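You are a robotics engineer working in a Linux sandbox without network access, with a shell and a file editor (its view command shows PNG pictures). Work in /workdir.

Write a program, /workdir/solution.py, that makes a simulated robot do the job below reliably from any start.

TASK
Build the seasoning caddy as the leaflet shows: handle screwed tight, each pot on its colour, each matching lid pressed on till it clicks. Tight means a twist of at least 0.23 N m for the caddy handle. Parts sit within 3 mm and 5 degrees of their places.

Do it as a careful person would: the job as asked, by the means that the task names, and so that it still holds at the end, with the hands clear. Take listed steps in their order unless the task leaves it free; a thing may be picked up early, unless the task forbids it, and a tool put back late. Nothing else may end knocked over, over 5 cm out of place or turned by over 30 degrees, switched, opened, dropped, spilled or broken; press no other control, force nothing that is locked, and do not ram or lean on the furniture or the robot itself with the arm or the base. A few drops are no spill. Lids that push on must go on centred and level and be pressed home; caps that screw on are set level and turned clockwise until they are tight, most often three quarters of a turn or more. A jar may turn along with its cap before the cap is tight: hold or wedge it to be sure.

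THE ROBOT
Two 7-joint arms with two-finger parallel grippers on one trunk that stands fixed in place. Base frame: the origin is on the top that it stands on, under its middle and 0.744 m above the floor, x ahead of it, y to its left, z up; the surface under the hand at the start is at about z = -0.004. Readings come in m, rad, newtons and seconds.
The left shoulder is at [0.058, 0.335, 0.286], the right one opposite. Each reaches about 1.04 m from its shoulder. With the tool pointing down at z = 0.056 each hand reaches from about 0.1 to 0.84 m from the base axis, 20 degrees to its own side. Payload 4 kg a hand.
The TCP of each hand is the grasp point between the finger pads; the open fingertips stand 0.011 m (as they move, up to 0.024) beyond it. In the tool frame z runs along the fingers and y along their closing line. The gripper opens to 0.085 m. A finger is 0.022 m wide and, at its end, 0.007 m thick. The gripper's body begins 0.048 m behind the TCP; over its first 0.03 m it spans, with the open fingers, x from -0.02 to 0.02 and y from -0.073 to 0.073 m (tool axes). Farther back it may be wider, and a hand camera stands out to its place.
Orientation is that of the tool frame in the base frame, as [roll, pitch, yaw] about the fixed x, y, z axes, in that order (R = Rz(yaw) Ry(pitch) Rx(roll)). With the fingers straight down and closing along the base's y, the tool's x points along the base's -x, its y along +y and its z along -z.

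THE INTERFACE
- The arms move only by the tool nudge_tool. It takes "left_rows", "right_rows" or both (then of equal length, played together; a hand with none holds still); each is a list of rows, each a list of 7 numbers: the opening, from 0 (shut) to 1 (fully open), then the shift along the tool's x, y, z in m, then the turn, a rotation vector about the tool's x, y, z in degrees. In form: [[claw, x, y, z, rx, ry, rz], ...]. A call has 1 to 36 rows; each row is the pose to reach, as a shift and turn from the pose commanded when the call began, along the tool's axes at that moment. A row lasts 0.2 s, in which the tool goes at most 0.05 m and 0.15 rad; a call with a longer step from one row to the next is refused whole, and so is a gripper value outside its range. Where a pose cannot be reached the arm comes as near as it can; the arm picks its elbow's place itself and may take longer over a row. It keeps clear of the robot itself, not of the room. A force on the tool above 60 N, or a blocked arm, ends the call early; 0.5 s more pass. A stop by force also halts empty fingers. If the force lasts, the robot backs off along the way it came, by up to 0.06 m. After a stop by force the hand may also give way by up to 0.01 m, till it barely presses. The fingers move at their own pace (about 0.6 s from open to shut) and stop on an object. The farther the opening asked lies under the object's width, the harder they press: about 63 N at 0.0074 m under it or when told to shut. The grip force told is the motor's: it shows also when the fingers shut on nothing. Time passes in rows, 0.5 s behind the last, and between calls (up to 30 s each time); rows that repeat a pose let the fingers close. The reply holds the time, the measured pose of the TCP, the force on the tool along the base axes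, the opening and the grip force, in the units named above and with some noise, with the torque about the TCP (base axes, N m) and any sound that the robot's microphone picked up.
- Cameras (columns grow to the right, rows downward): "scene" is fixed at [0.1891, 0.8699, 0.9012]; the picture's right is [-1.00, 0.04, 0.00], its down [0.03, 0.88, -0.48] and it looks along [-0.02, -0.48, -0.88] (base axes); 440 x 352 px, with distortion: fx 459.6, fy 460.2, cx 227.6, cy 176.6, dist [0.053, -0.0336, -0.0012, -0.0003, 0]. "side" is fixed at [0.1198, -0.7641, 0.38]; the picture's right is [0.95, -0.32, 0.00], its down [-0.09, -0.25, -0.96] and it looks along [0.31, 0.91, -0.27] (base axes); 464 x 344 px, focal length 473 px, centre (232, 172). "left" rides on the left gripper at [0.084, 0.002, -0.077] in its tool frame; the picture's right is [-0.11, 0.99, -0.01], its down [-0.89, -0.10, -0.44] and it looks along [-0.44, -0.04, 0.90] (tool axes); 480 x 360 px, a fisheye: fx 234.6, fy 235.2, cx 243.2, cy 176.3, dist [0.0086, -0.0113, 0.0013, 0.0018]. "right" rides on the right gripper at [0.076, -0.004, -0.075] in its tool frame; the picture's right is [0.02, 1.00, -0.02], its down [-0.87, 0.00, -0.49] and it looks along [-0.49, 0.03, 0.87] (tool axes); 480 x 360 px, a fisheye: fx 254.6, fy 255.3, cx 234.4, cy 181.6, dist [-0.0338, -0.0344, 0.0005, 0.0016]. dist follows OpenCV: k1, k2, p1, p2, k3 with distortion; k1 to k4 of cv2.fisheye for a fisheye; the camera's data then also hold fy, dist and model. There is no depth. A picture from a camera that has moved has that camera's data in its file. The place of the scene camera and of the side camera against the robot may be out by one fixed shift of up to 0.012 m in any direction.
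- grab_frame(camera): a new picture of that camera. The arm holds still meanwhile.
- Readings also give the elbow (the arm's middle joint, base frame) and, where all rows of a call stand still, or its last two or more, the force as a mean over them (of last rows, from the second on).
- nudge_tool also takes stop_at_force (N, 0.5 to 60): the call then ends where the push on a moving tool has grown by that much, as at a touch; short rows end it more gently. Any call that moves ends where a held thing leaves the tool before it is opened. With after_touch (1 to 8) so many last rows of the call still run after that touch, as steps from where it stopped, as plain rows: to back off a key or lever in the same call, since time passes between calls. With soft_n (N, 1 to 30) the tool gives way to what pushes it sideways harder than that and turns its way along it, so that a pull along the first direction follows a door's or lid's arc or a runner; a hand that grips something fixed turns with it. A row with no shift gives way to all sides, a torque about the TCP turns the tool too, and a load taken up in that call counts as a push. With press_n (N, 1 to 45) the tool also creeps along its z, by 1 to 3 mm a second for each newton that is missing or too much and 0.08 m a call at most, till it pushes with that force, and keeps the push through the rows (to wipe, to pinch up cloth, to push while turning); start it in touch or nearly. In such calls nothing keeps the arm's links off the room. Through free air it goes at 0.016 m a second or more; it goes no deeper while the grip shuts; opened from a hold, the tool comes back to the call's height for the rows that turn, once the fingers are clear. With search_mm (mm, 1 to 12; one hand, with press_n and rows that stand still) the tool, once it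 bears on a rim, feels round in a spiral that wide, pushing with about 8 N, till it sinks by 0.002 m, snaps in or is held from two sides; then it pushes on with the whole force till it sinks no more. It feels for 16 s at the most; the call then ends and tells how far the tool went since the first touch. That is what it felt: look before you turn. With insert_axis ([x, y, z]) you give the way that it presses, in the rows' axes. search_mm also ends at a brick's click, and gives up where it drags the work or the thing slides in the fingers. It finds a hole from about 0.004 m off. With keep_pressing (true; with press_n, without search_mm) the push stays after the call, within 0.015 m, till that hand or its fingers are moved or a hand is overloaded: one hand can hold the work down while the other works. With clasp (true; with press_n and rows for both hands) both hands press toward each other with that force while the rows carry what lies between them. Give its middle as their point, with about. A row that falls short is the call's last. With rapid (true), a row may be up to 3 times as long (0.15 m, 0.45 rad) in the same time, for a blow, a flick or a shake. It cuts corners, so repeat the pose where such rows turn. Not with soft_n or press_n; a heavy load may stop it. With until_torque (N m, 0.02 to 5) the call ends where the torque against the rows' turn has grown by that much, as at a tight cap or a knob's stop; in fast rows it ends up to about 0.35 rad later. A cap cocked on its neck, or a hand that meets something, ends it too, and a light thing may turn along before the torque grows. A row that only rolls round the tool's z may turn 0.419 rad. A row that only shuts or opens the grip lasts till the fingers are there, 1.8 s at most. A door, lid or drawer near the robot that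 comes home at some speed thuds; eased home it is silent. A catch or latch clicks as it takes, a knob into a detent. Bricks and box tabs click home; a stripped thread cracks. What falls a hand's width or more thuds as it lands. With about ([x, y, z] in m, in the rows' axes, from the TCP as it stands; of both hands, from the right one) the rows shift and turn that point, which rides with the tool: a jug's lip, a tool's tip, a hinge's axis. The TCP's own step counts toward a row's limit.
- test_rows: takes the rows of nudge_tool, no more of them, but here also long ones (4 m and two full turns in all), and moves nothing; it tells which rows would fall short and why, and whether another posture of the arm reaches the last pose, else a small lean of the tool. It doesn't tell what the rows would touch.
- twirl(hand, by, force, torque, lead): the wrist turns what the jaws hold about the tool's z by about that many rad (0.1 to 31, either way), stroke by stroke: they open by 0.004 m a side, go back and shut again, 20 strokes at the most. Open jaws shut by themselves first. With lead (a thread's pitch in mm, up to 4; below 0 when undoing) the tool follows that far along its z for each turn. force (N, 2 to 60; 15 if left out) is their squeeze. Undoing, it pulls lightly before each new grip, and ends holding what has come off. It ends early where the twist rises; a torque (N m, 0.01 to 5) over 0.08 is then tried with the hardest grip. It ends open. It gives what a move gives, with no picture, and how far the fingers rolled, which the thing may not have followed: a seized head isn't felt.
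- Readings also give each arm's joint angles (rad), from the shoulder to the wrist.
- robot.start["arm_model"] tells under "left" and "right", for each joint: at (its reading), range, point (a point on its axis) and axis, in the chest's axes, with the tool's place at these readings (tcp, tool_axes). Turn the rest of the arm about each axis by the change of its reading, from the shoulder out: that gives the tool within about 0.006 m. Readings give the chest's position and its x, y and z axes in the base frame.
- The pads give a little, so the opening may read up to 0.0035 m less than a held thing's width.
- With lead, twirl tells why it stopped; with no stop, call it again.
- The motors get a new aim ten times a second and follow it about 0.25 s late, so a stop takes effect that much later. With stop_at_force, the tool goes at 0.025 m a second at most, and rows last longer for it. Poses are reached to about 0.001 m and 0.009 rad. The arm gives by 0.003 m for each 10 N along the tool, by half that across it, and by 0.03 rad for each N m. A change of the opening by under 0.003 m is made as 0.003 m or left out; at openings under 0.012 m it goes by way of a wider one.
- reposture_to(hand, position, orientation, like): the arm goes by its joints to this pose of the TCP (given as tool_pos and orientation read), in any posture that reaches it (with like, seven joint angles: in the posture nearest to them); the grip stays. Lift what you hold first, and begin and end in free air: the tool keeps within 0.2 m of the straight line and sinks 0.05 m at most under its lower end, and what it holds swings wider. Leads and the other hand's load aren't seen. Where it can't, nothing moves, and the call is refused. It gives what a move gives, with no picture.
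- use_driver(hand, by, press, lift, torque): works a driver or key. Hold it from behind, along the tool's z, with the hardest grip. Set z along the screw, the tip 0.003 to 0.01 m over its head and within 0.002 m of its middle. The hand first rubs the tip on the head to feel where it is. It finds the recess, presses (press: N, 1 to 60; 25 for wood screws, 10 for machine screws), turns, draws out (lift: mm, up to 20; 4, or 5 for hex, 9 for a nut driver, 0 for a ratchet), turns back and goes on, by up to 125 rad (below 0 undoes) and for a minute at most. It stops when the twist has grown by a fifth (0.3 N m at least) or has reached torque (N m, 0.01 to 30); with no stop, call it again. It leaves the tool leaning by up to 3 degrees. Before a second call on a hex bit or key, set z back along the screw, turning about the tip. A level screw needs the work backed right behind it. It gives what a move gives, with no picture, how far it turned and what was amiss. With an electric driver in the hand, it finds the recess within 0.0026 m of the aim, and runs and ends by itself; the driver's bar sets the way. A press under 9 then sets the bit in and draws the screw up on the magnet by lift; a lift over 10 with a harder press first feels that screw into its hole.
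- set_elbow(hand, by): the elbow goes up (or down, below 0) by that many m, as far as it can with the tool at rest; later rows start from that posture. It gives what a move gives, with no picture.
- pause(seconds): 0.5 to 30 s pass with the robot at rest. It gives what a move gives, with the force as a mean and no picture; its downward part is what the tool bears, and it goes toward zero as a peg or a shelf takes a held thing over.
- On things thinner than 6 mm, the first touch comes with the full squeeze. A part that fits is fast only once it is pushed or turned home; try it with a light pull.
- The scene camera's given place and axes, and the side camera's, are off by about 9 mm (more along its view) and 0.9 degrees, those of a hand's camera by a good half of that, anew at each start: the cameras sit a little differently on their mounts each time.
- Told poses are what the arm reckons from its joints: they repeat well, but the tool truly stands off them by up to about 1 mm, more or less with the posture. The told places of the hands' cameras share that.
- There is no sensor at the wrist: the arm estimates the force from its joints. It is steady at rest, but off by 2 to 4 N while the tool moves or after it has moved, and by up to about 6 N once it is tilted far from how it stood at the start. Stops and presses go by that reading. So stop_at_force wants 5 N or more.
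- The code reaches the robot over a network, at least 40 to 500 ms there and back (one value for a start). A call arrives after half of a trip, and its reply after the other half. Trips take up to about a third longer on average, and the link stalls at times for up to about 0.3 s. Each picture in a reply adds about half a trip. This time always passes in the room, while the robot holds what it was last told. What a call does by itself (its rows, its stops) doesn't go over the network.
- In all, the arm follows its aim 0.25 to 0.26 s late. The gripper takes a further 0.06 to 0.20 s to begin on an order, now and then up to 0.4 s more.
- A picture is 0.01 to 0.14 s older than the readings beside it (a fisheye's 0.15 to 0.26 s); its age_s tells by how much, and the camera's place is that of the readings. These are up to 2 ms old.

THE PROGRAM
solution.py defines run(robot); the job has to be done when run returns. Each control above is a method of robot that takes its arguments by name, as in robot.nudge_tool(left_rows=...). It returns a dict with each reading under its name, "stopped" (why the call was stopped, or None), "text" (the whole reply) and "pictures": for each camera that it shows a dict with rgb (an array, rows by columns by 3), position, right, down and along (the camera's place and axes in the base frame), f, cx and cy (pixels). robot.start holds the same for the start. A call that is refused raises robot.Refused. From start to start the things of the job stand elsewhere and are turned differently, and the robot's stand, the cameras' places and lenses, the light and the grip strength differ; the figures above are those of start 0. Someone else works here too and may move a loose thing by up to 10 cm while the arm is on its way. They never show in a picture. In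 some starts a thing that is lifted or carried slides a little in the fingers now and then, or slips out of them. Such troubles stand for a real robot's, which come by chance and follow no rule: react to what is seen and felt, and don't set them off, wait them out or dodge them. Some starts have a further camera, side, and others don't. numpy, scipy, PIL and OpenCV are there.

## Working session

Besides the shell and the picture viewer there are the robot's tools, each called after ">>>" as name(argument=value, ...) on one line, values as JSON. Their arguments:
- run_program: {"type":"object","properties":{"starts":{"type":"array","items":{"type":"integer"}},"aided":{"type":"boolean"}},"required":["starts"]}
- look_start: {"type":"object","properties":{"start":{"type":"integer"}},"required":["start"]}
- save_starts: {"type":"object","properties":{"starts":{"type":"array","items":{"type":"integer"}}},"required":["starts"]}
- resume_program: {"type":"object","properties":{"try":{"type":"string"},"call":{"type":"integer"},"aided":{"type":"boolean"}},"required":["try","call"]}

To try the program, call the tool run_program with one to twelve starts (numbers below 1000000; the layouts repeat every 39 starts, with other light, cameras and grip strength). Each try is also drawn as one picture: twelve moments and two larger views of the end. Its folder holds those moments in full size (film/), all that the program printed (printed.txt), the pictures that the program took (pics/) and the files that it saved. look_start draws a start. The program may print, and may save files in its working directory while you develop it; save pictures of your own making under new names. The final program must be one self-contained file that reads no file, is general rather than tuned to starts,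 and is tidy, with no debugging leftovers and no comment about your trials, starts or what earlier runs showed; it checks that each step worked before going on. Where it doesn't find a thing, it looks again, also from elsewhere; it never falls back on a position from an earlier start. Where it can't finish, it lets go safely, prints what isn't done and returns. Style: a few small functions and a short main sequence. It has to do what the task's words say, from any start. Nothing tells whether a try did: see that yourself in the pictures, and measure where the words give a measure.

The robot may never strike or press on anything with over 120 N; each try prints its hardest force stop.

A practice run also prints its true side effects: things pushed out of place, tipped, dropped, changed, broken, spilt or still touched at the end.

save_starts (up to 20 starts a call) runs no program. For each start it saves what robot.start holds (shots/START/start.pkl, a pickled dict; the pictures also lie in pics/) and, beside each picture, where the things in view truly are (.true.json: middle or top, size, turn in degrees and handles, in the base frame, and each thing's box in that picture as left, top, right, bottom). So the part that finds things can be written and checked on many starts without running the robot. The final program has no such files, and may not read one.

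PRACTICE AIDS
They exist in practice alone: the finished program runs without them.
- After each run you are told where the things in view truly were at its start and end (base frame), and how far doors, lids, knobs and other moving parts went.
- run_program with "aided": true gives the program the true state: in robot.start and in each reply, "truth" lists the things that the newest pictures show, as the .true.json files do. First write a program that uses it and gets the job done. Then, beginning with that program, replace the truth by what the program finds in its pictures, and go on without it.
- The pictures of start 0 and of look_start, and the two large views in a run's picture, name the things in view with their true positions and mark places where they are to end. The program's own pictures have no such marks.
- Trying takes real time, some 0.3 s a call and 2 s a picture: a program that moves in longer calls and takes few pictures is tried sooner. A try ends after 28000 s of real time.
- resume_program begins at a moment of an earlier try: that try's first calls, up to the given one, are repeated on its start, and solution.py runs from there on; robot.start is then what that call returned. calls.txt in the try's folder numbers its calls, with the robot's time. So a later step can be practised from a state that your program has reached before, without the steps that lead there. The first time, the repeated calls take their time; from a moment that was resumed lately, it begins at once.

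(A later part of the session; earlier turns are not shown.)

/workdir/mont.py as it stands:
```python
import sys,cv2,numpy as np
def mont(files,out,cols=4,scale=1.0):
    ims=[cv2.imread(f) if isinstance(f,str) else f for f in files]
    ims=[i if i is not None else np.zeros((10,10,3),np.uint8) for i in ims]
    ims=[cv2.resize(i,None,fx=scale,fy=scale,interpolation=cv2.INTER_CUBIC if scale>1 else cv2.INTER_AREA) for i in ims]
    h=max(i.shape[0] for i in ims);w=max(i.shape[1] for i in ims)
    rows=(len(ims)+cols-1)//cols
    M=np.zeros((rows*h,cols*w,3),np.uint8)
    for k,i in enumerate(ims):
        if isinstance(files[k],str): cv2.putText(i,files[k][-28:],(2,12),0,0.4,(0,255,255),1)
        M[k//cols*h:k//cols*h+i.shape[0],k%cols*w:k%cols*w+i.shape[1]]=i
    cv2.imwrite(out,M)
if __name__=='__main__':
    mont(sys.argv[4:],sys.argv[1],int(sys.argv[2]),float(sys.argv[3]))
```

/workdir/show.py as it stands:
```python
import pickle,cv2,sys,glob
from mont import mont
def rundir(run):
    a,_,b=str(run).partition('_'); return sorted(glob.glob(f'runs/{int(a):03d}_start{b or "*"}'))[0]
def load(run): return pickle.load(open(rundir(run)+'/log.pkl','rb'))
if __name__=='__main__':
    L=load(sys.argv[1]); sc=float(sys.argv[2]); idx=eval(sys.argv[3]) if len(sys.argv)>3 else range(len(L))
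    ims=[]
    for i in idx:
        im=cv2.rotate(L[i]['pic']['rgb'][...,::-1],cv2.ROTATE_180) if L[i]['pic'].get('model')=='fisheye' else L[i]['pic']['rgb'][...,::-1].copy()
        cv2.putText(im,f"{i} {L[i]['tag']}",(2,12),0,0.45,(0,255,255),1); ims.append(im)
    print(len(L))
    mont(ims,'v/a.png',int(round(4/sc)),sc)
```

```bash
cd /workdir; grep -v "^   #" runs/015_start17/dbg.txt | cut -c1-200 | sed 's/  */ /g' | head -150
```

```text
* calibrated base pic16 [ 0.3469 -0.1799 0.047 ] tilt0.0 ERR[-0.1 0.1 0. ] tt0 dyaw-0.0 0.0009504030754031771
* survey plate pic16 [ 0.4129 -0.4813 0.0172] tilt0.0 ERR[ 0.9 0.7 -0.8] tt0 dyaw0.4 0.87
* survey handle pic16 [ 0.2486 -0.328 0.0179] tilt81.4 ERR[-0.4 1. -1.1] tt82 0.58
* survey green lid pic16 [ 0.4396 -0.0188 0.0202] tilt0.0 ERR[-0.4 -0.8 0.2] tt0 0.82
* survey red lid pic16 [ 0.2435 -0.5264 0.0085] tilt0.0 ERR[-0.5 0.6 -1.5] tt0 0.69
* survey yellow lid pic16 [0.2915 0.3107 0.0194] tilt99.8 ERR[101.5 142.7 9.4] tt0 0.4
* survey white lid pic16 [ 0.2382 -0.0511 0.0212] tilt0.0 ERR[-0.8 -0.1 1.2] tt0 0.81
* survey green pot pic16 [0.2747 0.2137 0.0264] tilt0.0 ERR[0.7 0.7 0.4] tt0 0.46
* survey red pot pic16 [0.245 0.0634 0.0356] tilt0.0 ERR[-0. 1.4 -0.4] tt0 0.51
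* survey yellow pot pic16 [0.3681 0.2036 0.025 ] tilt0.0 ERR[-2.9 0.6 -1. ] tt0 0.41
* survey white pot pic16 [0.3894 0.1142 0.0365] tilt0.0 ERR[-0.6 0.2 0.5] tt0 0.63
* survey spacer pic16 [ 0.2051 -0.2696 0.0093] tilt0.0 ERR[ 0.1 -0.6 1.3] tt0 0.65
* refind spacer pic18 [ 0.2039 -0.2698 0.008 ] tilt0.0 ERR[-1.1 -0.8 -0. ] tt0 0.73 0.73 [0.87]
PLAN spacer left 1.1 0.0 0.0 True
* caddy base pic20 [ 0.3468 -0.1802 0.0471] tilt0.0 ERR[-0.2 -0.2 0.1] tt0 dyaw-0.1 0.94
* approach spacer pic21 [ 0.204 -0.2698 0.0091] tilt0.0 ERR[-1. -0.8 1.1] tt0 [0.93]
* in hand spacer pic22 [ 0.3475 -0.18 0.2394] tilt0.4 ERR[-0.5 0. -0.6] tt0 [0.6] grid -0.0 0.001 0.0 foot moved [-0.2 0.1 1.1] [-0. -0.3 -0. ]
* caddy base pic22 [ 0.3465 -0.1804 0.0472] tilt0.0 ERR[-0.5 -0.4 0.2] tt0 dyaw-0.1 0.94
* in hand spacer pic23 [ 0.3467 -0.1803 0.1119] tilt0.3 ERR[-0.3 -0.3 -0.1] tt0 [0.47] grid -0.0 -0.0 0.0 foot moved [-0. 0.1 -0. ] [-0. -0.2 -0. ]
* caddy base pic23 [ 0.3467 -0.1798 0.0472] tilt0.0 ERR[-0.3 0.2 0.2] tt0 dyaw-0.1 0.97
LOWER [-0.1 -0.2 -0.7]
* caddy base pic25 [ 0.3466 -0.1801 0.0471] tilt0.0 ERR[-0.4 -0.1 0.1] tt0 dyaw-0.1 0.94
* SEAT spacer pic25 [ 0.3459 -0.1801 0.0365] tilt0.4 ERR[-1.1 -0.1 0.5] tt0 [0.41] 0.28 [-0.8 -0.4 -0.2] 0.4 0.0
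* refind plate pic27 [ 0.4128 -0.4817 0.0183] tilt0.0 ERR[0.8 0.3 0.3] tt0 dyaw0.4 0.94 0.94 [0.96]
PLAN plate right 1.1 0.0 0.0 True
* caddy base pic29 [ 0.3468 -0.1798 0.047 ] tilt0.0 ERR[-0.2 0.2 -0. ] tt0 dyaw0.1 0.86
* approach plate pic30 [ 0.4128 -0.4816 0.0184] tilt0.0 ERR[0.8 0.4 0.4] tt0 dyaw0.4 [0.93]
* in hand plate pic31 [ 0.3463 -0.1802 0.2396] tilt0.3 ERR[-0.7 0.8 -0.4] tt0 dyaw-0.2 [0.91] grid -0.0 -0.0 0.0 foot moved [-0.1 0.1 0.4] [-0. 0.4 0.2]
* caddy base pic31 [ 0.3468 -0.1798 0.047 ] tilt0.0 ERR[-0.2 0.2 -0. ] tt0 dyaw-0.2 0.88
* in hand plate pic32 [ 0.3464 -0.1796 0.1106] tilt0.1 ERR[-0.6 0.4 -0.4] tt0 dyaw-0.3 [0.84] grid -0.0 -0.0 0.0 foot moved [ 0.1 -0.2 -0.2] [ 0. -0.2 0. ]
* caddy base pic32 [ 0.3467 -0.1796 0.0469] tilt0.0 ERR[-0.3 0.4 -0.1] tt0 dyaw0.1 0.88
LOWER [-0.1 0.2 -0.1]
* caddy base pic34 [ 0.347 -0.1797 0.0468] tilt0.0 ERR[-0. 0.3 -0.2] tt0 dyaw0.3 0.85
* SEAT plate pic34 [ 0.3475 -0.1787 0.0603] tilt0.6 ERR[0.5 1.3 0.3] tt0 dyaw0.0 [0.76] 0.71 [0.7 0.8 0. ] 0.6 -0.1
* refind handle pic36 [ 0.2482 -0.3277 0.019 ] tilt81.0 ERR[-0.8 1.3 -0. ] tt82 0.78 0.78 [0.82]
PLAN handle right 4.7 41.0 40.0 True
* caddy base pic38 [ 0.3469 -0.1798 0.0468] tilt0.0 ERR[-0.1 0.2 -0.2] tt0 dyaw0.3 0.79
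* approach handle pic39 [ 0.2482 -0.3275 0.0189] tilt81.7 ERR[-0.8 1.5 -0.1] tt82 [0.79]
* in hand handle pic40 [ 0.3463 -0.1796 0.2249] tilt0.0 ERR[-0.7 0.4 -0.1] tt0 [0.81] grid 0.001 -0.0 0.0 foot moved [ 1.3 0.1 -0.4] [0. 0. 0.]
* caddy base pic40 [ 0.3466 -0.1792 0.0468] tilt0.0 ERR[-0.4 0.8 -0.2] tt0 dyaw0.8 0.75
* in hand handle pic41 [ 0.346 -0.1792 0.1343] tilt0.1 ERR[-1. 0.8 0.3] tt0 [0.69] grid -0.0 -0.0 0.0 foot moved [ 0.2 -0. -0.3] [-0. 0.1 -0. ]
* caddy base pic41 [ 0.3464 -0.1792 0.0468] tilt0.0 ERR[-0.6 0.8 -0.2] tt0 dyaw0.6 0.81
LOWER [0.1 0.2 6.8]
* caddy base pic43 [ 0.347 -0.1796 0.0468] tilt0.0 ERR[ 0. 0.4 -0.2] tt0 dyaw0.2 0.79
* SEAT handle pic43 [ 0.347 -0.1785 0.1119] tilt0.7 ERR[-0. 1.5 -1.1] tt0 [0.71] 0.65 [1. 0.6 5.4] 0.7 0.0
* caddy base pic45 [ 0.3466 -0.1796 0.0468] tilt0.0 ERR[-0.4 0.4 -0.2] tt0 dyaw0.6 0.79
STROKE 119.97739539521613 [ 0.3473 -0.1788 0.1485] [-0.04 0.27 -0.13]
STROKE 119.86295506006816 [ 0.3475 -0.1788 0.1464] [ 0.01 0.36 -0.12]
STROKE 119.69091027735503 [ 0.3475 -0.1798 0.1474] [-0.01 0.38 -0.02]
STROKE 119.97607379818244 [ 0.347 -0.1795 0.148 ] [ 0.09 0.24 -0.25]
STROKE 119.9778046326645 [ 0.3475 -0.1789 0.1464] [-0.05 0.4 -0.07]
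STROKE 120.09074385838282 [ 0.3474 -0.1791 0.1488] [-0.26 0.13 -0.09]
STROKE 119.80577302638052 [ 0.346 -0.1802 0.1475] [ 0. 0.3 -0.06]
STROKE 119.80609061454615 [ 0.347 -0.1794 0.1479] [-0.14 0.15 -0.19]
STROKE 120.20698766524464 [ 0.3485 -0.1789 0.1478] [-0.02 0.5 0. ]
STROKE 120.03449227207749 [ 0.3467 -0.1798 0.1487] [-0.13 0.39 -0.19]
STROKE 119.97767013853658 [ 0.3465 -0.1772 0.1466] [ 0. 0.27 -0.05]
STROKE 120.32353022970582 [ 0.3484 -0.1828 0.1486] [-0.17 0.42 -0.25]
STROKE 119.86567531039799 [ 0.3435 -0.1774 0.1475] [ 0. 0.28 -0.14]
STROKE 120.20795660360237 [ 0.3462 -0.1795 0.1486] [-0.12 0.18 -0.15]
STROKE 46.01894620648065 [ 0.3484 -0.1753 0.149 ] [-0.29 0.31 -0.02]
STROKE 7.799363220026756 [ 0.3469 -0.1785 0.1489] [-0.22 0.3 -0.02]
* caddy base pic47 [ 0.3472 -0.1789 0.0468] tilt0.0 ERR[ 0.2 2.1 -0.2] tt0 dyaw-10.0 0.24
* SEAT handle pic47 [ 0.347 -0.1804 0.1057] tilt0.8 ERR[-0. 0.6 -1.3] tt0 [0.6] 0.53 [ 0.1 -0.4 -0.8] 0.8 0.0
* refind green pot pic49 [0.2728 0.2141 0.0259] tilt0.0 ERR[-1.2 1.1 -0.1] tt0 0.44 0.44 [0.68]
PLAN green pot right 1.0 0.0 0.0 True
* approach green pot pic50 [0.2736 0.214 0.0259] tilt0.0 ERR[-0.4 1. -0.1] tt0 [0.59]
* in hand green pot pic51 [ 0.3824 -0.146 0.2279] tilt0.3 ERR[-0.6 1. -0.1] tt0 [0.7] grid 0.001 -0.0 0.0 foot moved [0.4 0.4 0.3] [ 0.1 -0.3 0. ]
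* caddy base pic51 [ 0.3473 -0.1799 0.0468] tilt0.0 ERR[ 0.3 1.1 -0.2] tt0 dyaw-7.9 0.34
* in hand green pot pic52 [ 0.3811 -0.1454 0.0945] tilt0.5 ERR[-0.9 0.6 -0.5] tt0 [0.58] grid -0.0 -0.0 0.0 foot moved [ 0.2 0. -0.2] [ 0. -0.2 0. ]
* caddy base pic52 [ 0.3473 -0.18 0.0469] tilt0.0 ERR[ 0.3 1. -0.1] tt0 dyaw-6.7 0.31
LOWER [-0.1 -0.1 33.3]
SEARCHED [-3. 1.5 -0.4]
LOWER [-3. 1.7 -0.4]
* caddy base pic54 [ 0.347 -0.1809 0.0469] tilt0.0 ERR[-1. 0.1 -0.1] tt0 dyaw-0.3 0.75
* SEAT green pot pic54 [ 0.3773 -0.1436 0.0508] tilt1.3 ERR[-0.7 -0.6 0.8] tt0 [0.77] 0.32 [-3.5 0.7 0.8] 1.3 -0.1
The green pot: it is not in its place.
* refind green pot pic56 [ 0.3778 -0.1426 0.0518] tilt0.0 ERR[-0.2 0.4 1.8] tt0 0.54 0.54 [0.85]
PLAN green pot right 1.1 0.0 0.0 True
* approach green pot pic57 [ 0.3783 -0.1425 0.0516] tilt0.0 ERR[0.3 0.5 1.6] tt0 [0.87]
* in hand green pot pic58 [ 0.3768 -0.1421 0.2261] tilt0.5 ERR[-0.2 0.9 0.1] tt0 [0.76] grid -0.0 0.002 0.0 foot moved [-0.9 0. 2.4] [ 0.1 -0.5 0. ]
* caddy base pic58 [ 0.3474 -0.1806 0.0469] tilt0.0 ERR[-0.6 0.4 -0.1] tt0 dyaw0.1 0.77
* in hand green pot pic59 [ 0.3765 -0.1419 0.0945] tilt0.2 ERR[-0.5 0.1 -0.5] tt0 [0.55] grid -0.0 -0.0 0.0 foot moved [ 0.1 0.1 -0.1] [0.1 0. 0. ]
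* caddy base pic59 [ 0.3473 -0.181 0.0468] tilt0.0 ERR[-0.7 -0. -0.2] tt0 dyaw-0.1 0.78
LOWER [-0. -0.2 -0.7]
* caddy base pic61 [ 0.3473 -0.181 0.0467] tilt0.0 ERR[-0.7 0. -0.3] tt0 dyaw-0.2 0.76
* SEAT green pot pic61 [ 0.3762 -0.1428 0.0501] tilt1.7 ERR[-0.8 0.2 0.1] tt0 [0.79] 0.39 [-0.7 -1.3 0.1] 1.7 -0.0
* refind red pot pic63 [0.2467 0.0631 0.0367] tilt0.0 ERR[-0.3 0.1 0.7] tt0 0.54 0.54 [0.73]
PLAN red pot right 1.1 0.0 0.0 True
* approach red pot pic64 [0.2465 0.0633 0.0366] tilt0.0 ERR[-0.5 0.3 0.6] tt0 [0.79]
* in hand red pot pic65 [ 0.3073 -0.151 0.2274] tilt0.4 ERR[-0.7 -0. -0.6] tt0 [0.75] grid -0.001 -0.0 0.0 foot moved [-0.9 0.3 0.4] [-0. -0.3 -0. ]
* caddy base pic65 [ 0.3469 -0.181 0.0467] tilt0.0 ERR[-1.1 -0. -0.3] tt0 dyaw-0.1 0.78
* in hand red pot pic66 [ 0.3077 -0.152 0.094 ] tilt0.2 ERR[-1.3 0. -1. ] tt0 [0.53] grid -0.0 -0.0 0.0 foot moved [-0. 0.1 0.3] [-0. 0.2 -0. ]
* caddy base pic66 [ 0.3472 -0.1816 0.0467] tilt0.0 ERR[-0.8 -0.6 -0.3] tt0 dyaw-0.0 0.74
LOWER [ 0.4 -0.1 -0.5]
* caddy base pic68 [ 0.3472 -0.1817 0.0468] tilt0.0 ERR[-0.8 -0.7 -0.2] tt0 dyaw0.2 0.74
* SEAT red pot pic68 [ 0.3096 -0.1521 0.0506] tilt1.0 ERR[-0.4 0.9 0.6] tt0 [0.77] 0.29 [1.7 0.3 0.7] 1.0 -0.0
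* refind yellow pot pic70 [0.369 0.2033 0.0256] tilt0.0 ERR[-2. 0.3 -0.4] tt0 0.32 0.34 [0.6]
PLAN yellow pot right 1.6 0.0 0.0 True
* approach yellow pot pic71 [0.3705 0.2052 0.0238] tilt0.0 ERR[-0.5 2.2 -2.2] tt0 [0.73]
The yellow pot: something is in the fingers' way.
* refind yellow pot pic73 [0.4367 0.2143 0.0273] tilt7.1 ERR[1.7 3.3 1.3] tt0 0.02 0.42 [0.68]
* refind yellow pot pic75 [0.4372 0.2144 0.0274] tilt6.7 ERR[2.2 3.4 1.4] tt0 0.41 0.41 [0.64]
PLAN yellow pot right 1.7 7.0 0.0 True
* approach yellow pot pic76 [0.4355 0.2121 0.027 ] tilt0.0 ERR[0.5 1.1 1. ] tt0 [0.74]
* in hand yellow pot pic77 [ 0.3854 -0.2102 0.2277] tilt0.2 ERR[-0.6 -0.2 0.7] tt0 [0.78] grid -0.001 -0.0 0.0 foot moved [-0.8 0. 0.4] [ 0. 0.4 -0. ]
* caddy base pic77 [ 0.3474 -0.181 0.0468] tilt0.0 ERR[-0.6 -0. -0.2] tt0 dyaw0.2 0.79
* in hand yellow pot pic78 [ 0.386 -0.2103 0.0948] tilt0.4 ERR[-0. -0.3 0.8] tt0 [0.8] grid -0.0 -0.0 0.0 foot moved [-0.1 -0.1 -0.2] [ 0. -0.5 0. ]
* caddy base pic78 [ 0.3478 -0.1818 0.0468] tilt0.0 ERR[-0.2 -0.8 -0.2] tt0 dyaw0.2 0.68
LOWER [0.3 0.2 0.7]
* caddy base pic80 [ 0.3472 -0.1815 0.0469] tilt0.0 ERR[-0.8 -0.5 -0.1] tt0 dyaw0.2 0.71
* SEAT yellow pot pic80 [ 0.3867 -0.21 0.0525] tilt0.7 ERR[-0.3 1. 2.5] tt0 [0.82] 0.49 [0.4 0.7 2.5] 0.7 -0.0
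The yellow pot: it is not in its place.
* refind yellow pot pic82 [ 0.3864 -0.2107 0.0501] tilt0.0 ERR[-0.6 0.3 0.1] tt0 0.46 0.45 [0.79]
PLAN yellow pot right 2.2 0.0 0.0 True
* approach yellow pot pic83 [ 0.3866 -0.2102 0.0509] tilt0.0 ERR[-0.4 0.8 0.9] tt0 [0.89]
* in hand yellow pot pic84 [ 0.3865 -0.2108 0.2236] tilt0.1 ERR[0.5 0.2 0.6] tt0 [0.73] grid -0.0 0.001 0.0 foot moved [0.5 0.1 0.6] [-0. -0.2 -0. ]
* caddy base pic84 [ 0.3475 -0.1815 0.0469] tilt0.0 ERR[-0.5 -0.5 -0.1] tt0 dyaw0.2 0.77
* in hand yellow pot pic85 [ 0.3861 -0.2109 0.0952] tilt0.2 ERR[0.1 0.1 1.2] tt0 [0.81] grid -0.0 -0.0 0.0 foot moved [-0.1 -0.3 -0.3] [ 0. -0.3 0. ]
* caddy base pic85 [ 0.3478 -0.1818 0.0469] tilt0.0 ERR[-0.2 -0.8 -0.1] tt0 dyaw0.1 0.61
LOWER [-0.2 0.1 0.7]
* caddy base pic87 [ 0.3472 -0.1817 0.0469] tilt0.0 ERR[-0.8 -0.7 -0.1] tt0 dyaw0.2 0.73
* SEAT yellow pot pic87 [ 0.3855 -0.2101 0.0521] tilt0.7 ERR[-0.5 0.9 2.1] tt0 [0.82] 0.49 [-0.9 1.2 2.1] 0.7 0.0
* refind white pot pic89 [0.391 0.1156 0.0392] tilt0.0 ERR[-0. 0.6 3.2] tt0 0.65 0.65 [0.76]
PLAN white pot right 1.4 0.0 0.0 True
* approach white pot pic90 [0.3911 0.1156 0.0379] tilt0.0 ERR[0.1 0.6 1.9] tt0 [0.9]
* in hand white pot pic91 [ 0.3175 -0.2204 0.2272] tilt0.3 ERR[-0.5 -0.4 0.2] tt0 [0.79] grid -0.0 0.001 0.0 foot moved [0.3 0.3 1.2] [ 0. 0.3 -0. ]
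* caddy base pic91 [ 0.3473 -0.1812 0.0469] tilt0.0 ERR[-0.7 -0.2 -0.1] tt0 dyaw-0.1 0.72
* in hand white pot pic92 [ 0.3174 -0.2205 0.0957] tilt0.6 ERR[-0.6 -0.5 1.7] tt0 [0.8] grid -0.0 -0.0 0.0 foot moved [ 0.3 0.1 -1.1] [ 0.1 -0.8 0. ]
* caddy base pic92 [ 0.3469 -0.1826 0.0469] tilt0.0 ERR[-1.1 -1.6 -0.1] tt0 dyaw0.1 0.57
LOWER [-0.7 -0.1 1.4]
* caddy base pic94 [ 0.3473 -0.1814 0.0468] tilt0.0 ERR[-0.7 -0.4 -0.2] tt0 dyaw-0.1 0.69
* SEAT white pot pic94 [ 0.3186 -0.2201 0.052 ] tilt0.9 ERR[0.6 0.9 2. ] tt0 [0.81] 0.64 [1.1 1. 2. ] 0.9 -0.0
* refind green lid pic96 [ 0.4409 -0.0177 0.0193] tilt0.0 ERR[-1.1 0.3 -0.7] tt0 0.74 0.74 [0.81]
PLAN green lid right 0.4 0.0 0.0 True
* approach green lid pic97 [ 0.4411 -0.0176 0.0193] tilt0.0 ERR[-0.9 0.4 -0.7] tt0 [0.88]
* in hand green lid pic98 [ 0.3763 -0.1425 0.2337] tilt0.3 ERR[-0.7 0.5 -1.3] tt0 [0.77] grid -0.0 -0.0 0.0 foot moved [ 0.1 0.4 -0.1] [-0. -0.1 0. ]
* caddy base pic98 [ 0.3475 -0.1813 0.0468] tilt0.0 ERR[-0.5 -0.3 -0.2] tt0 dyaw-0.1 0.76
* in hand green lid pic99 [ 0.3766 -0.1431 0.1058] tilt0.2 ERR[-0.4 -0.1 -1.2] tt0 [0.48] grid -0.0 -0.0 0.0 foot moved [0.2 0.1 0.1] [-0. 0.1 -0. ]
* caddy base pic99 [ 0.3473 -0.1818 0.0467] tilt0.0 ERR[-0.7 -0.8 -0.3] tt0 dyaw0.0 0.79
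LOWER [ 0.1 0.1 -0.5]
* caddy base pic101 [ 0.3473 -0.1814 0.0467] tilt0.0 ERR[-0.7 -0.4 -0.3] tt0 dyaw-0.1 0.69
* SEAT green lid pic101 [ 0.3763 -0.1426 0.0868] tilt0.5 ERR[-0.7 1.4 -1.2] tt0 [0.7] 0.55 [-0.3 0.4 -0.3] 0.5 -0.0
* refind red lid pic103 [ 0.2435 -0.5273 0.0076] tilt0.0 ERR[-0.5 -0.3 -2.4] tt0 0.73 0.73 [0.82]
PLAN red lid right 0.7 0.0 0.0 True
* approach red lid pic104 [ 0.2435 -0.5275 0.0079] tilt0.0 ERR[-0.5 -0.5 -2.1] tt0 [0.88]
* in hand red lid pic105 [ 0.3093 -0.1525 0.2344] tilt0.3 ERR[-0.7 0.5 -0.6] tt0 [0.69] grid -0.0 -0.001 0.0 foot moved [ 0.3 0.1 -1.4] [ 0. 0.1 -0. ]
* caddy base pic105 [ 0.3479 -0.1817 0.0467] tilt0.0 ERR[-0.1 -0.7 -0.3] tt0 dyaw-0.3 0.71
* in hand red lid pic106 [ 0.3096 -0.1523 0.1055] tilt0.1 ERR[-0.4 0.7 -0.5] tt0 [0.46] grid -0.0 -0.0 0.0 foot moved [ 0.4 0.1 -0.4] [ 0. -0.2 0. ]
* caddy base pic106 [ 0.3474 -0.1815 0.0465] tilt0.0 ERR[-0.6 -0.5 -0.5] tt0 dyaw-0.1 0.64
```

```bash
cd /workdir && f=runs/015_start17/dbg.txt; grep -v "^   #" $f | cut -c1-170 | sed 's/  */ /g' | tail -n +151 | grep -v "^\* caddy" | head -42; echo; grep -n "until_torque" $f | tail -8 | sed 's/q\[[^]]*\]//; s/{[^}]*}//' | cut -c1-220; echo;  grep -A3 -B2 "until_torque" $f | tail -22 | sed 's/q\[[^]]*\]//; s/.insert_axis[^]]*\]//' | cut -c1-260
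```

```text
LOWER [0.1 0.1 0.9]
* SEAT red lid pic108 [ 0.3093 -0.1518 0.0886] tilt1.5 ERR[0.3 0.2 0.6] tt0 [0.75] 0.53 [1. 0.4 1.7] 1.5 0.0
* refind yellow lid pic110 [0.1887 0.167 0.008 ] tilt0.0 ERR[-1.3 -1. -2. ] tt0 0.34 0.66 [0.8]
* refind yellow lid pic112 [0.1882 0.1679 0.0072] tilt0.0 ERR[-1.8 -0.1 -2.8] tt0 0.64 0.64 [0.75]
PLAN yellow lid right 0.9 0.0 0.0 True
* approach yellow lid pic113 [0.1874 0.1666 0.0048] tilt0.0 ERR[-2.6 -1.4 -5.2] tt0 [0.86]
* in hand yellow lid pic114 [ 0.3867 -0.2115 0.2309] tilt0.5 ERR[-1.3 1.5 -6.1] tt0 [0.49] grid 0.001 0.001 0.0 foot moved [1.2 0.2 1.1] [-0. 0.4 0. ]
* in hand yellow lid pic115 [ 0.3867 -0.2119 0.1121] tilt0.4 ERR[-0.3 0.1 1.1] tt1 [0.58] grid 0.001 -0.006 0.0 foot moved [ 1.6 0. -6.9] [ 0. -0.2 -0. ]
LOWER [0. 0.2 1.4]
* SEAT yellow lid pic117 [ 0.3866 -0.2107 0.0894] tilt0.9 ERR[-1.4 0.3 1.4] tt0 [0.79] 0.76 [-0.3 0.9 2.3] 0.9 0.0
* refind white lid pic119 [ 0.239 -0.0497 0.0215] tilt0.0 ERR[-1. 0.3 1.5] tt0 0.87 0.87 [0.88]
PLAN white lid right 1.1 0.0 0.0 True
* approach white lid pic120 [ 0.2397 -0.05 0.0215] tilt0.0 ERR[-0.3 0. 1.5] tt0 [0.86]
* in hand white lid pic121 [ 0.3182 -0.2222 0.2343] tilt0.3 ERR[ 0.2 -2.2 1.3] tt0 [0.52] grid 0.002 -0.001 0.0 foot moved [ 2.4 -0.1 -0.9] [ 0. -0.4 0. ]
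* in hand white lid pic122 [ 0.318 -0.2202 0.107 ] tilt0.2 ERR[-0. -2.2 3. ] tt1 [0.7] grid -0.0 -0.001 0.0 foot moved [ 0.1 -0.2 -1.7] [ 0. -0.3 0. ]
LOWER [-0.1 -0.2 4.5]
* SEAT white lid pic124 [ 0.3192 -0.2198 0.0906] tilt1.0 ERR[0.2 0.2 2.6] tt0 [0.77] 0.78 [1.1 2.1 3.6] 1.0 0.0
The white lid: it is not in its place.
* refind white lid pic126 [ 0.3175 -0.2201 0.0912] tilt0.0 ERR[-1.5 -0.1 3.2] tt0 0.72 0.72 [0.71]
PLAN white lid right 1.2 0.0 0.0 True
* approach white lid pic127 [ 0.3178 -0.2209 0.0927] tilt0.0 ERR[-1.2 -0.9 4.7] tt0 [0.85]
* in hand white lid pic128 [ 0.3187 -0.2201 0.2319] tilt0.5 ERR[-0.3 -1.1 2.9] tt1 [0.49] grid -0.0 0.002 0.0 foot moved [-0. -0.1 2.2] [ 0. 0.4 -0. ]
* in hand white lid pic129 [ 0.3174 -0.2206 0.1064] tilt0.4 ERR[-0.6 -1.6 3.4] tt1 [0.74] grid -0.0 -0.001 0.0 foot moved [ 0.5 -0.1 -1. ] [ 0. 0.3 -0. ]
LOWER [0.1 0.1 4.8]
The white lid: the right arm stopped short.
* refind white lid pic131 [ 0.3164 -0.2247 0.0197] tilt26.4 ERR[-120.6 240.3 -54.3] tt0 0.08 0.44 [0.25]
The white lid: no hand can get at it.
The white lid: no hand can get at it.
The white lid: no hand can get at it.
The white lid: no hand can get at it.
The white lid: no hand can get at it.
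The white lid: no hand can get at it.
Stopped, as the white lid could not be fitted. Not done: white lid.
real 1903 cpu 49

379:   #325 nudge r 24 t750 p[0.3488, -0.1786, 0.1478]  F[-1.4, -0.4, 29.4] T[0.0, 0.65, -0.05] w0.0305 g81.7  
387:   #332 nudge r 24 t769 p[0.3487, -0.1786, 0.1484]  F[-1.0, 2.4, 29.8] T[-0.3, 0.34, -0.2] w0.0305 g81.4  
396:   #340 nudge r 24 t788 p[0.3464, -0.1801, 0.1475]  F[-4.0, -9.6, 29.6] T[0.0, 0.53, 0.01] w0.0305 g81.6  
403:   #346 nudge r 24 t805 p[0.3487, -0.1778, 0.1482]  F[-7.3, 9.7, 31.7] T[-0.22, -0.09, -0.02] w0.03 g81.9  
412:   #354 nudge r 24 t823 p[0.347, -0.1814, 0.1468]  F[2.7, -10.2, 31.8] T[-0.25, 0.59, -0.13] w0.0305 g82.0  
420:   #361 nudge r 24 t841 p[0.3418, -0.1812, 0.1483]  F[-11.8, -2.4, 30.8] T[-0.01, 0.61, -0.18] w0.0305 g82.6  
428:   #368 nudge r 24 t856 p[0.3467, -0.1765, 0.1496]  F[-1.0, -0.1, 1.8] T[-0.22, 0.14, 0.03] w0.03 g81.9  ['stopped in row 10 (right hand): the torque grew by the amount asked; the commanded pose is now the measured o
434:   #373 nudge r 24 t864 p[0.3456, -0.18, 0.1491]  F[0.5, -1.2, 2.9] T[-0.13, 0.42, 0.04] w0.0305 g81.9  ['stopped in row 3 (right hand): the torque grew by the amount asked; the commanded pose is now the measured one

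   #356 nudge r 1 t825 p[0.3431, -0.178, 0.147]  F[3.0, 0.7, 0.8] T[0.0, 0.64, -0.07] w0.0305 g82.3  
   #357 nudge r 1 t826 p[0.3435, -0.1774, 0.1475]  F[0.6, 0.8, 0.8] T[0.0, 0.28, -0.14] w0.0413 g0.0  
--
   #359 nudge r 1 t833 p[0.3469, -0.1787, 0.1493]  F[0.6, 3.1, 0.5] T[-0.13, 0.1, -0.09] w0.0305 g82.1  
   #360 nudge r 8 t835 p[0.347, -0.1784, 0.149]  F[-5.6, 2.1, 30.7] T[-0.27, 0.34, -0.1] w0.0305 g82.1 {'press_n': 30, } 
   #361 nudge r 24 t841 p[0.3418, -0.1812, 0.1483]  F[-11.8, -2.4, 30.8] T[-0.01, 0.61, -0.18] w0.0305 g82.6 {'press_n': 30, , 'until_torque': 0.38} 
   #362 nudge r 3 t842 p[0.3465, -0.1797, 0.1485]  F[0.6, 0.5, 0.2] T[-0.13, 0.24, -0.03] w0.0305 g81.9  
   #363 nudge r 1 t843 p[0.3462, -0.1795, 0.1486]  F[0.6, 1.3, 0.9] T[-0.12, 0.18, -0.15] w0.0408 g0.1  
STROKE 120.20795660360237 [ 0.3462 -0.1795  0.1486] [-0.12  0.18 -0.15]
--
   #366 nudge r 1 t851 p[0.347, -0.178, 0.1504]  F[1.9, 3.9, 1.4] T[-0.12, 0.36, -0.15] w0.03 g81.7  
   #367 nudge r 8 t853 p[0.3467, -0.1766, 0.1496]  F[-5.7, 4.2, 31.5] T[-0.42, 0.48, -0.08] w0.03 g81.6 {'press_n': 30, } 
   #368 nudge r 24 t856 p[0.3467, -0.1765, 0.1496]  F[-1.0, -0.1, 1.8] T[-0.22, 0.14, 0.03] w0.03 g81.9 {'press_n': 30, , 'until_torque': 0.38} ['stopped in row 10 (right hand): the torque grew by the amount asked; the commanded pose is now the measured one']
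   #369 nudge r 1 t857 p[0.3484, -0.1753, 0.149]  F[1.2, 2.0, 0.2] T[-0.29, 0.31, -0.02] w0.0413 g0.2  
STROKE 46.01894620648065 [ 0.3484 -0.1753  0.149 ] [-0.29  0.31 -0.02]
   #370 nudge r 10 t860 p[0.3463, -0.1797, 0.1488]  F[1.2, 1.8, 0.9] T[-0.09, 0.14, -0.16] w0.0413 g0.1  
   #371 nudge r 1 t861 p[0.3464, -0.1792, 0.1492]  F[-0.1, 3.2, 2.6] T[-0.06, -0.05, -0.25] w0.0305 g82.1  
   #372 nudge r 8 t863 p[0.3465, -0.1787, 0.1486]  F[-4.1, 1.1, 28.0] T[-0.36, 0.17, -0.13] w0.0305 g81.5 {'press_n': 30, } 
   #373 nudge r 24 t864 p[0.3456, -0.18, 0.1491]  F[0.5, -1.2, 2.9] T[-0.13, 0.42, 0.04] w0.0305 g81.9 {'press_n': 30, , 'until_torque': 0.38} ['stopped in row 3 (right hand): the torque grew by the amount asked; the commanded pose is now the measured one']
   #374 nudge r 1 t865 p[0.3469, -0.1785, 0.1489]  F[0.3, 0.6, 0.5] T[-0.22, 0.3, -0.02] w0.0413 g0.1  
STROKE 7.799363220026756 [ 0.3469 -0.1785  0.1489] [-0.22  0.3  -0.02]
   #375 nudge r 1 t866 p[0.3469, -0.1785, 0.149]  F[0.2, 0.6, 0.5] T[-0.24, 0.31, -0.04] w0.0413 g0.1  
```

```bash
cd /workdir && f=runs/015_start8/dbg.txt; grep -B4 "^The spacer" $f | grep -v "^--" | head -24 | cut -c1-330; grep PLAN $f
```

```text
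   #127 nudge l 1 t304 p[0.4402, 0.4848, 0.0259] q[-0.53, 0.8, -0.01, 1.74, -0.24, 0.86, -2.61] F[0.6, 1.5, 2.7] T[0.08, 0.12, -0.01] w0.0315 g0.0  
   #128 nudge l 1 t305 p[0.4401, 0.484, 0.0269] q[-0.55, 0.79, -0.02, 1.74, -0.24, 0.86, -2.58] F[0.2, -0.6, 2.3] T[-0.53, -0.41, -0.55] w0.0249 g31.6  
   #129 nudge l 1 t306 p[0.441, 0.4832, 0.0266] q[-0.54, 0.8, -0.02, 1.74, -0.24, 0.86, -2.59] F[0.1, -1.9, 2.1] T[-0.43, -0.2, -0.28] w0.0267 g15.8  
   #130 nudge l 3 t307 p[0.4406, 0.4845, 0.0457] q[-0.54, 0.76, -0.02, 1.74, -0.22, 0.9, -2.63] F[0.0, 0.9, -0.8] T[-0.09, -0.06, -0.16] w0.0249 g0.0  ['stopped in row 3 (left hand): the held thing left the tool; the commanded pose is now the measured one']
The spacer: the left arm stopped short.
   #152 nudge l 15 t370 p[0.4556, 0.4809, 0.0321] q[-0.31, 0.92, -0.03, 1.46, 0.14, 1.19, 0.17] F[0.3, -0.1, 2.0] T[0.09, 0.01, 0.0] w0.0324 g0.1 {'stop_at_force': 8} ["stopped in row 14 (left hand): the force on the tool changed by as much as was asked; the commanded pose now lies on the row's line, as far along as t"]
   #153 nudge l 1 t370 p[0.4556, 0.4808, 0.0321] q[-0.31, 0.92, -0.03, 1.46, 0.14, 1.19, 0.17] F[0.2, -0.2, 1.5] T[0.11, 0.0, 0.0] w0.0324 g0.1  
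   #154 nudge l 3 t372 p[0.4559, 0.4803, 0.0621] q[-0.31, 0.87, -0.04, 1.45, 0.14, 1.25, 0.18] F[-0.4, -0.3, -2.1] T[0.03, 0.09, -0.12] w0.0324 g0.0  
   #155 nudge l 5 t373 p[0.4557, 0.4794, 0.26] q[-0.3, 0.63, -0.04, 1.22, 0.12, 1.72, 0.23] F[1.1, -0.1, -2.2] T[0.0, 0.21, -0.16] w0.0324 g0.0  
The spacer: something is in the fingers' way.
   #172 nudge l 15 t404 p[0.4431, 0.4855, 0.0268] q[-0.49, 0.89, -0.0, 1.56, -0.14, 1.09, -2.7] F[-1.2, -0.8, 3.3] T[0.3, -0.24, 0.1] w0.0315 g0.1 {'stop_at_force': 8} ["stopped in row 15 (left hand): the force on the tool changed by as much as was asked; the commanded pose now lies on the row's line, as far along as t"]
   #173 nudge l 1 t405 p[0.4431, 0.4855, 0.0268] q[-0.49, 0.89, -0.0, 1.56, -0.14, 1.09, -2.7] F[-1.3, -1.0, 2.9] T[0.32, -0.24, 0.09] w0.0315 g0.1  
   #174 nudge l 4 t407 p[0.4435, 0.4856, 0.0572] q[-0.48, 0.83, 0.0, 1.55, -0.14, 1.15, -2.71] F[0.1, 0.4, -1.4] T[-0.03, -0.05, -0.2] w0.0315 g0.1  
   #175 nudge l 6 t409 p[0.4436, 0.485, 0.2605] q[-0.46, 0.57, 0.03, 1.3, -0.14, 1.65, -2.77] F[0.7, 1.3, -3.5] T[-0.19, 0.15, -0.04] w0.0315 g0.1  
The spacer: something is in the fingers' way.
   #196 nudge l 15 t470 p[0.4511, 0.4803, 0.0319] q[-0.32, 0.83, -0.01, 1.63, 0.09, 0.98, 0.18] F[-0.9, -1.3, 2.2] T[0.25, -0.16, -0.01] w0.0324 g0.4 {'stop_at_force': 8} ["stopped in row 14 (left hand): the force on the tool changed by as much as was asked; the commanded pose now lies on the row's line, as far along as t"]
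   #197 nudge l 1 t471 p[0.4511, 0.4803, 0.0319] q[-0.32, 0.83, -0.01, 1.63, 0.09, 0.98, 0.18] F[-0.9, -1.2, 1.6] T[0.24, -0.17, -0.01] w0.0324 g0.5  
   #198 nudge l 3 t472 p[0.4513, 0.4801, 0.0621] q[-0.33, 0.77, -0.01, 1.62, 0.09, 1.04, 0.18] F[-0.6, -0.5, -2.4] T[0.06, -0.1, -0.11] w0.0324 g0.0  
   #199 nudge l 5 t474 p[0.4519, 0.4798, 0.2606] q[-0.32, 0.52, -0.01, 1.36, 0.07, 1.56, 0.22] F[-0.1, 1.5, -1.6] T[-0.26, 0.07, -0.04] w0.0324 g0.1  
The spacer: something is in the fingers' way.
   #216 nudge l 15 t505 p[0.4437, 0.4865, 0.0267] q[-0.5, 0.89, -0.01, 1.55, -0.14, 1.1, -2.72] F[-0.9, 0.5, 1.4] T[0.14, -0.27, 0.12] w0.0321 g0.0 {'stop_at_force': 8} ["stopped in row 15 (left hand): the force on the tool changed by as much as was asked; the commanded pose now lies on the row's line, as far along as t"]
   #217 nudge l 1 t506 p[0.4436, 0.4865, 0.0268] q[-0.49, 0.89, -0.01, 1.55, -0.14, 1.1, -2.73] F[-0.4, 0.4, 0.8] T[0.16, -0.27, 0.12] w0.0321 g0.1  
   #218 nudge l 3 t507 p[0.4434, 0.4862, 0.0569] q[-0.49, 0.83, -0.0, 1.55, -0.14, 1.16, -2.73] F[0.0, -0.7, -1.9] T[-0.04, -0.1, -0.14] w0.0321 g0.0  
   #219 nudge l 6 t509 p[0.4432, 0.4859, 0.2609] q[-0.49, 0.57, -0.01, 1.3, -0.13, 1.66, -2.8] F[0.7, -0.4, -0.7] T[-0.04, 0.08, -0.1] w0.0321 g0.0  
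PLAN spacer left 24.2 17.0 8.0 False
PLAN spacer left 28.3 33.0 60.0 False
PLAN spacer left 27.0 23.0 2.0 False
PLAN spacer left 33.4 16.0 8.0 False
PLAN spacer left 30.2 24.0 2.0 False
PLAN spacer left 37.7 14.0 8.0 False
PLAN spacer left 35.1 17.0 8.0 False
PLAN spacer left 37.1 24.0 2.0 False
```

```bash
cd /workdir && f=runs/015_start8/dbg.txt; grep "^\*" $f | sed 's/  */ /g' | cut -c1-150 | head -18; tail -9 $f | cut -c1-350; python3 show.py 15_8 0.8 "[5,6,7,8,13,14,15,16,17,18,19,20,21]"
```

```text
* calibrated base pic16 [0.3379 0.135 0.0484] tilt0.0 ERR[-0.1 -0. 1.4] tt0 dyaw-0.4 0.000972154632920659
* survey plate pic16 [ 0.4115 -0.1401 0.0189] tilt0.0 ERR[-1.5 -1.1 0.9] tt0 dyaw-0.1 0.88
* survey handle pic16 [0.2048 0.0063 0.0094] tilt82.6 ERR[-0.2 -0.7 0.4] tt83 0.51
* survey green lid pic16 [0.4707 0.2032 0.0204] tilt0.0 ERR[ 0.7 -0.8 -0.6] tt0 0.79
* survey red lid pic16 [0.2522 0.3859 0.021 ] tilt0.0 ERR[0.2 0.9 0. ] tt0 0.54
* survey yellow lid pic16 [ 0.2798 -0.15 0.0208] tilt0.0 ERR[-2.2 0. -0.2] tt0 0.67
* survey white lid pic16 [0.1663 0.2429 0.0115] tilt0.0 ERR[-0.7 0.9 1.5] tt0 0.78
* survey green pot pic16 [0.2364 0.535 0.0252] tilt0.0 ERR[ 1.4 3. -0.8] tt0 0.49
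* survey red pot pic16 [0.2703 0.3152 0.039 ] tilt7.5 ERR[-3.7 0.2 2. ] tt0 0.5
* survey yellow pot pic16 [0.4157 0.4288 0.0381] tilt0.0 ERR[0.7 0.8 1.1] tt0 0.51
* survey white pot pic16 [0.3521 0.5227 0.0239] tilt7.2 ERR[ 0.1 -1.3 -2.1] tt0 0.45
* survey spacer pic16 [0.3176 0.2989 0.0049] tilt91.1 ERR[110.6 388.9 -0.1] tt90 0.32
* refind spacer pic18 [0.3774 0.4332 0.0159] tilt90.2 ERR[170.4 523.2 10.9] tt90 0.04 0.4 [0.12]
* refind spacer pic20 [0.4435 0.4799 0.0022] tilt85.7 ERR[236.5 569.9 -2.8] tt90 -0.06 0.41 [0.49]
* refind spacer pic22 [0.4419 0.4799 0.0028] tilt108.6 ERR[234.9 569.9 -2.2] tt90 0.55 0.55 [0.5]
* approach spacer pic23 [0.4418 0.4799 0.0024] tilt71.4 ERR[234.8 569.9 -2.6] tt90 [0.3]
* refind spacer pic25 [0.4422 0.479 0.0017] tilt87.1 ERR[235.2 569. -3.3] tt90 0.27 0.26 [0.44]
* approach spacer pic26 [0.4429 0.4801 0.0006] tilt85.6 ERR[235.9 570.1 -4.4] tt90 [0.31]
* approach spacer pic44 [0.4419 0.4795 0.0036] tilt74.7 ERR[234.9 569.5  -1.4] tt90 [0.31]
   #280 nudge l 1 t642 p[0.4393, 0.4996, 0.082] q[-0.54, 0.77, -0.02, 1.57, -0.13, 1.16, 0.46] F[0.5, 0.8, -0.7] T[-0.21, 0.05, -0.11] w0.0315 g0.1  
   #281 nudge l 15 t646 p[0.4431, 0.4859, 0.0264] q[-0.52, 0.86, -0.03, 1.6, -0.14, 1.03, 0.46] F[0.8, 0.8, 2.7] T[0.0, 0.0, 0.01] w0.0315 g0.1 {'stop_at_force': 8} ["stopped in row 15 (left hand): the force on the tool changed by as much as was asked; the commanded pose now lies on the row's line, as far along as t"]
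   #282 nudge l 1 t647 p[0.4434, 0.4839, 0.0276] q[-0.53, 0.87, -0.04, 1.6, -0.15, 1.04, 0.48] F[2.0, -1.7, 3.2] T[-0.42, 0.15, -0.09] w0.0231 g29.3  
   #283 nudge l 1 t648 p[0.4432, 0.4834, 0.0277] q[-0.52, 0.86, -0.04, 1.6, -0.15, 1.03, 0.47] F[0.8, -1.2, 2.2] T[-0.45, 0.0, -0.06] w0.024 g17.2  
   #284 nudge l 4 t649 p[0.4432, 0.4859, 0.0431] q[-0.52, 0.83, -0.03, 1.6, -0.14, 1.06, 0.46] F[0.3, -0.3, -0.9] T[-0.01, -0.01, -0.25] w0.0237 g0.1  ['stopped in row 3 (left hand): the held thing left the tool; the commanded pose is now the measured one']
The spacer: the left arm stopped short.
Stopped, as the spacer could not be fitted. Not done: spacer, plate, handle, green pot, red pot, yellow pot, white pot, green lid, red lid, yellow lid, white lid.
real 541 cpu 41
45
```

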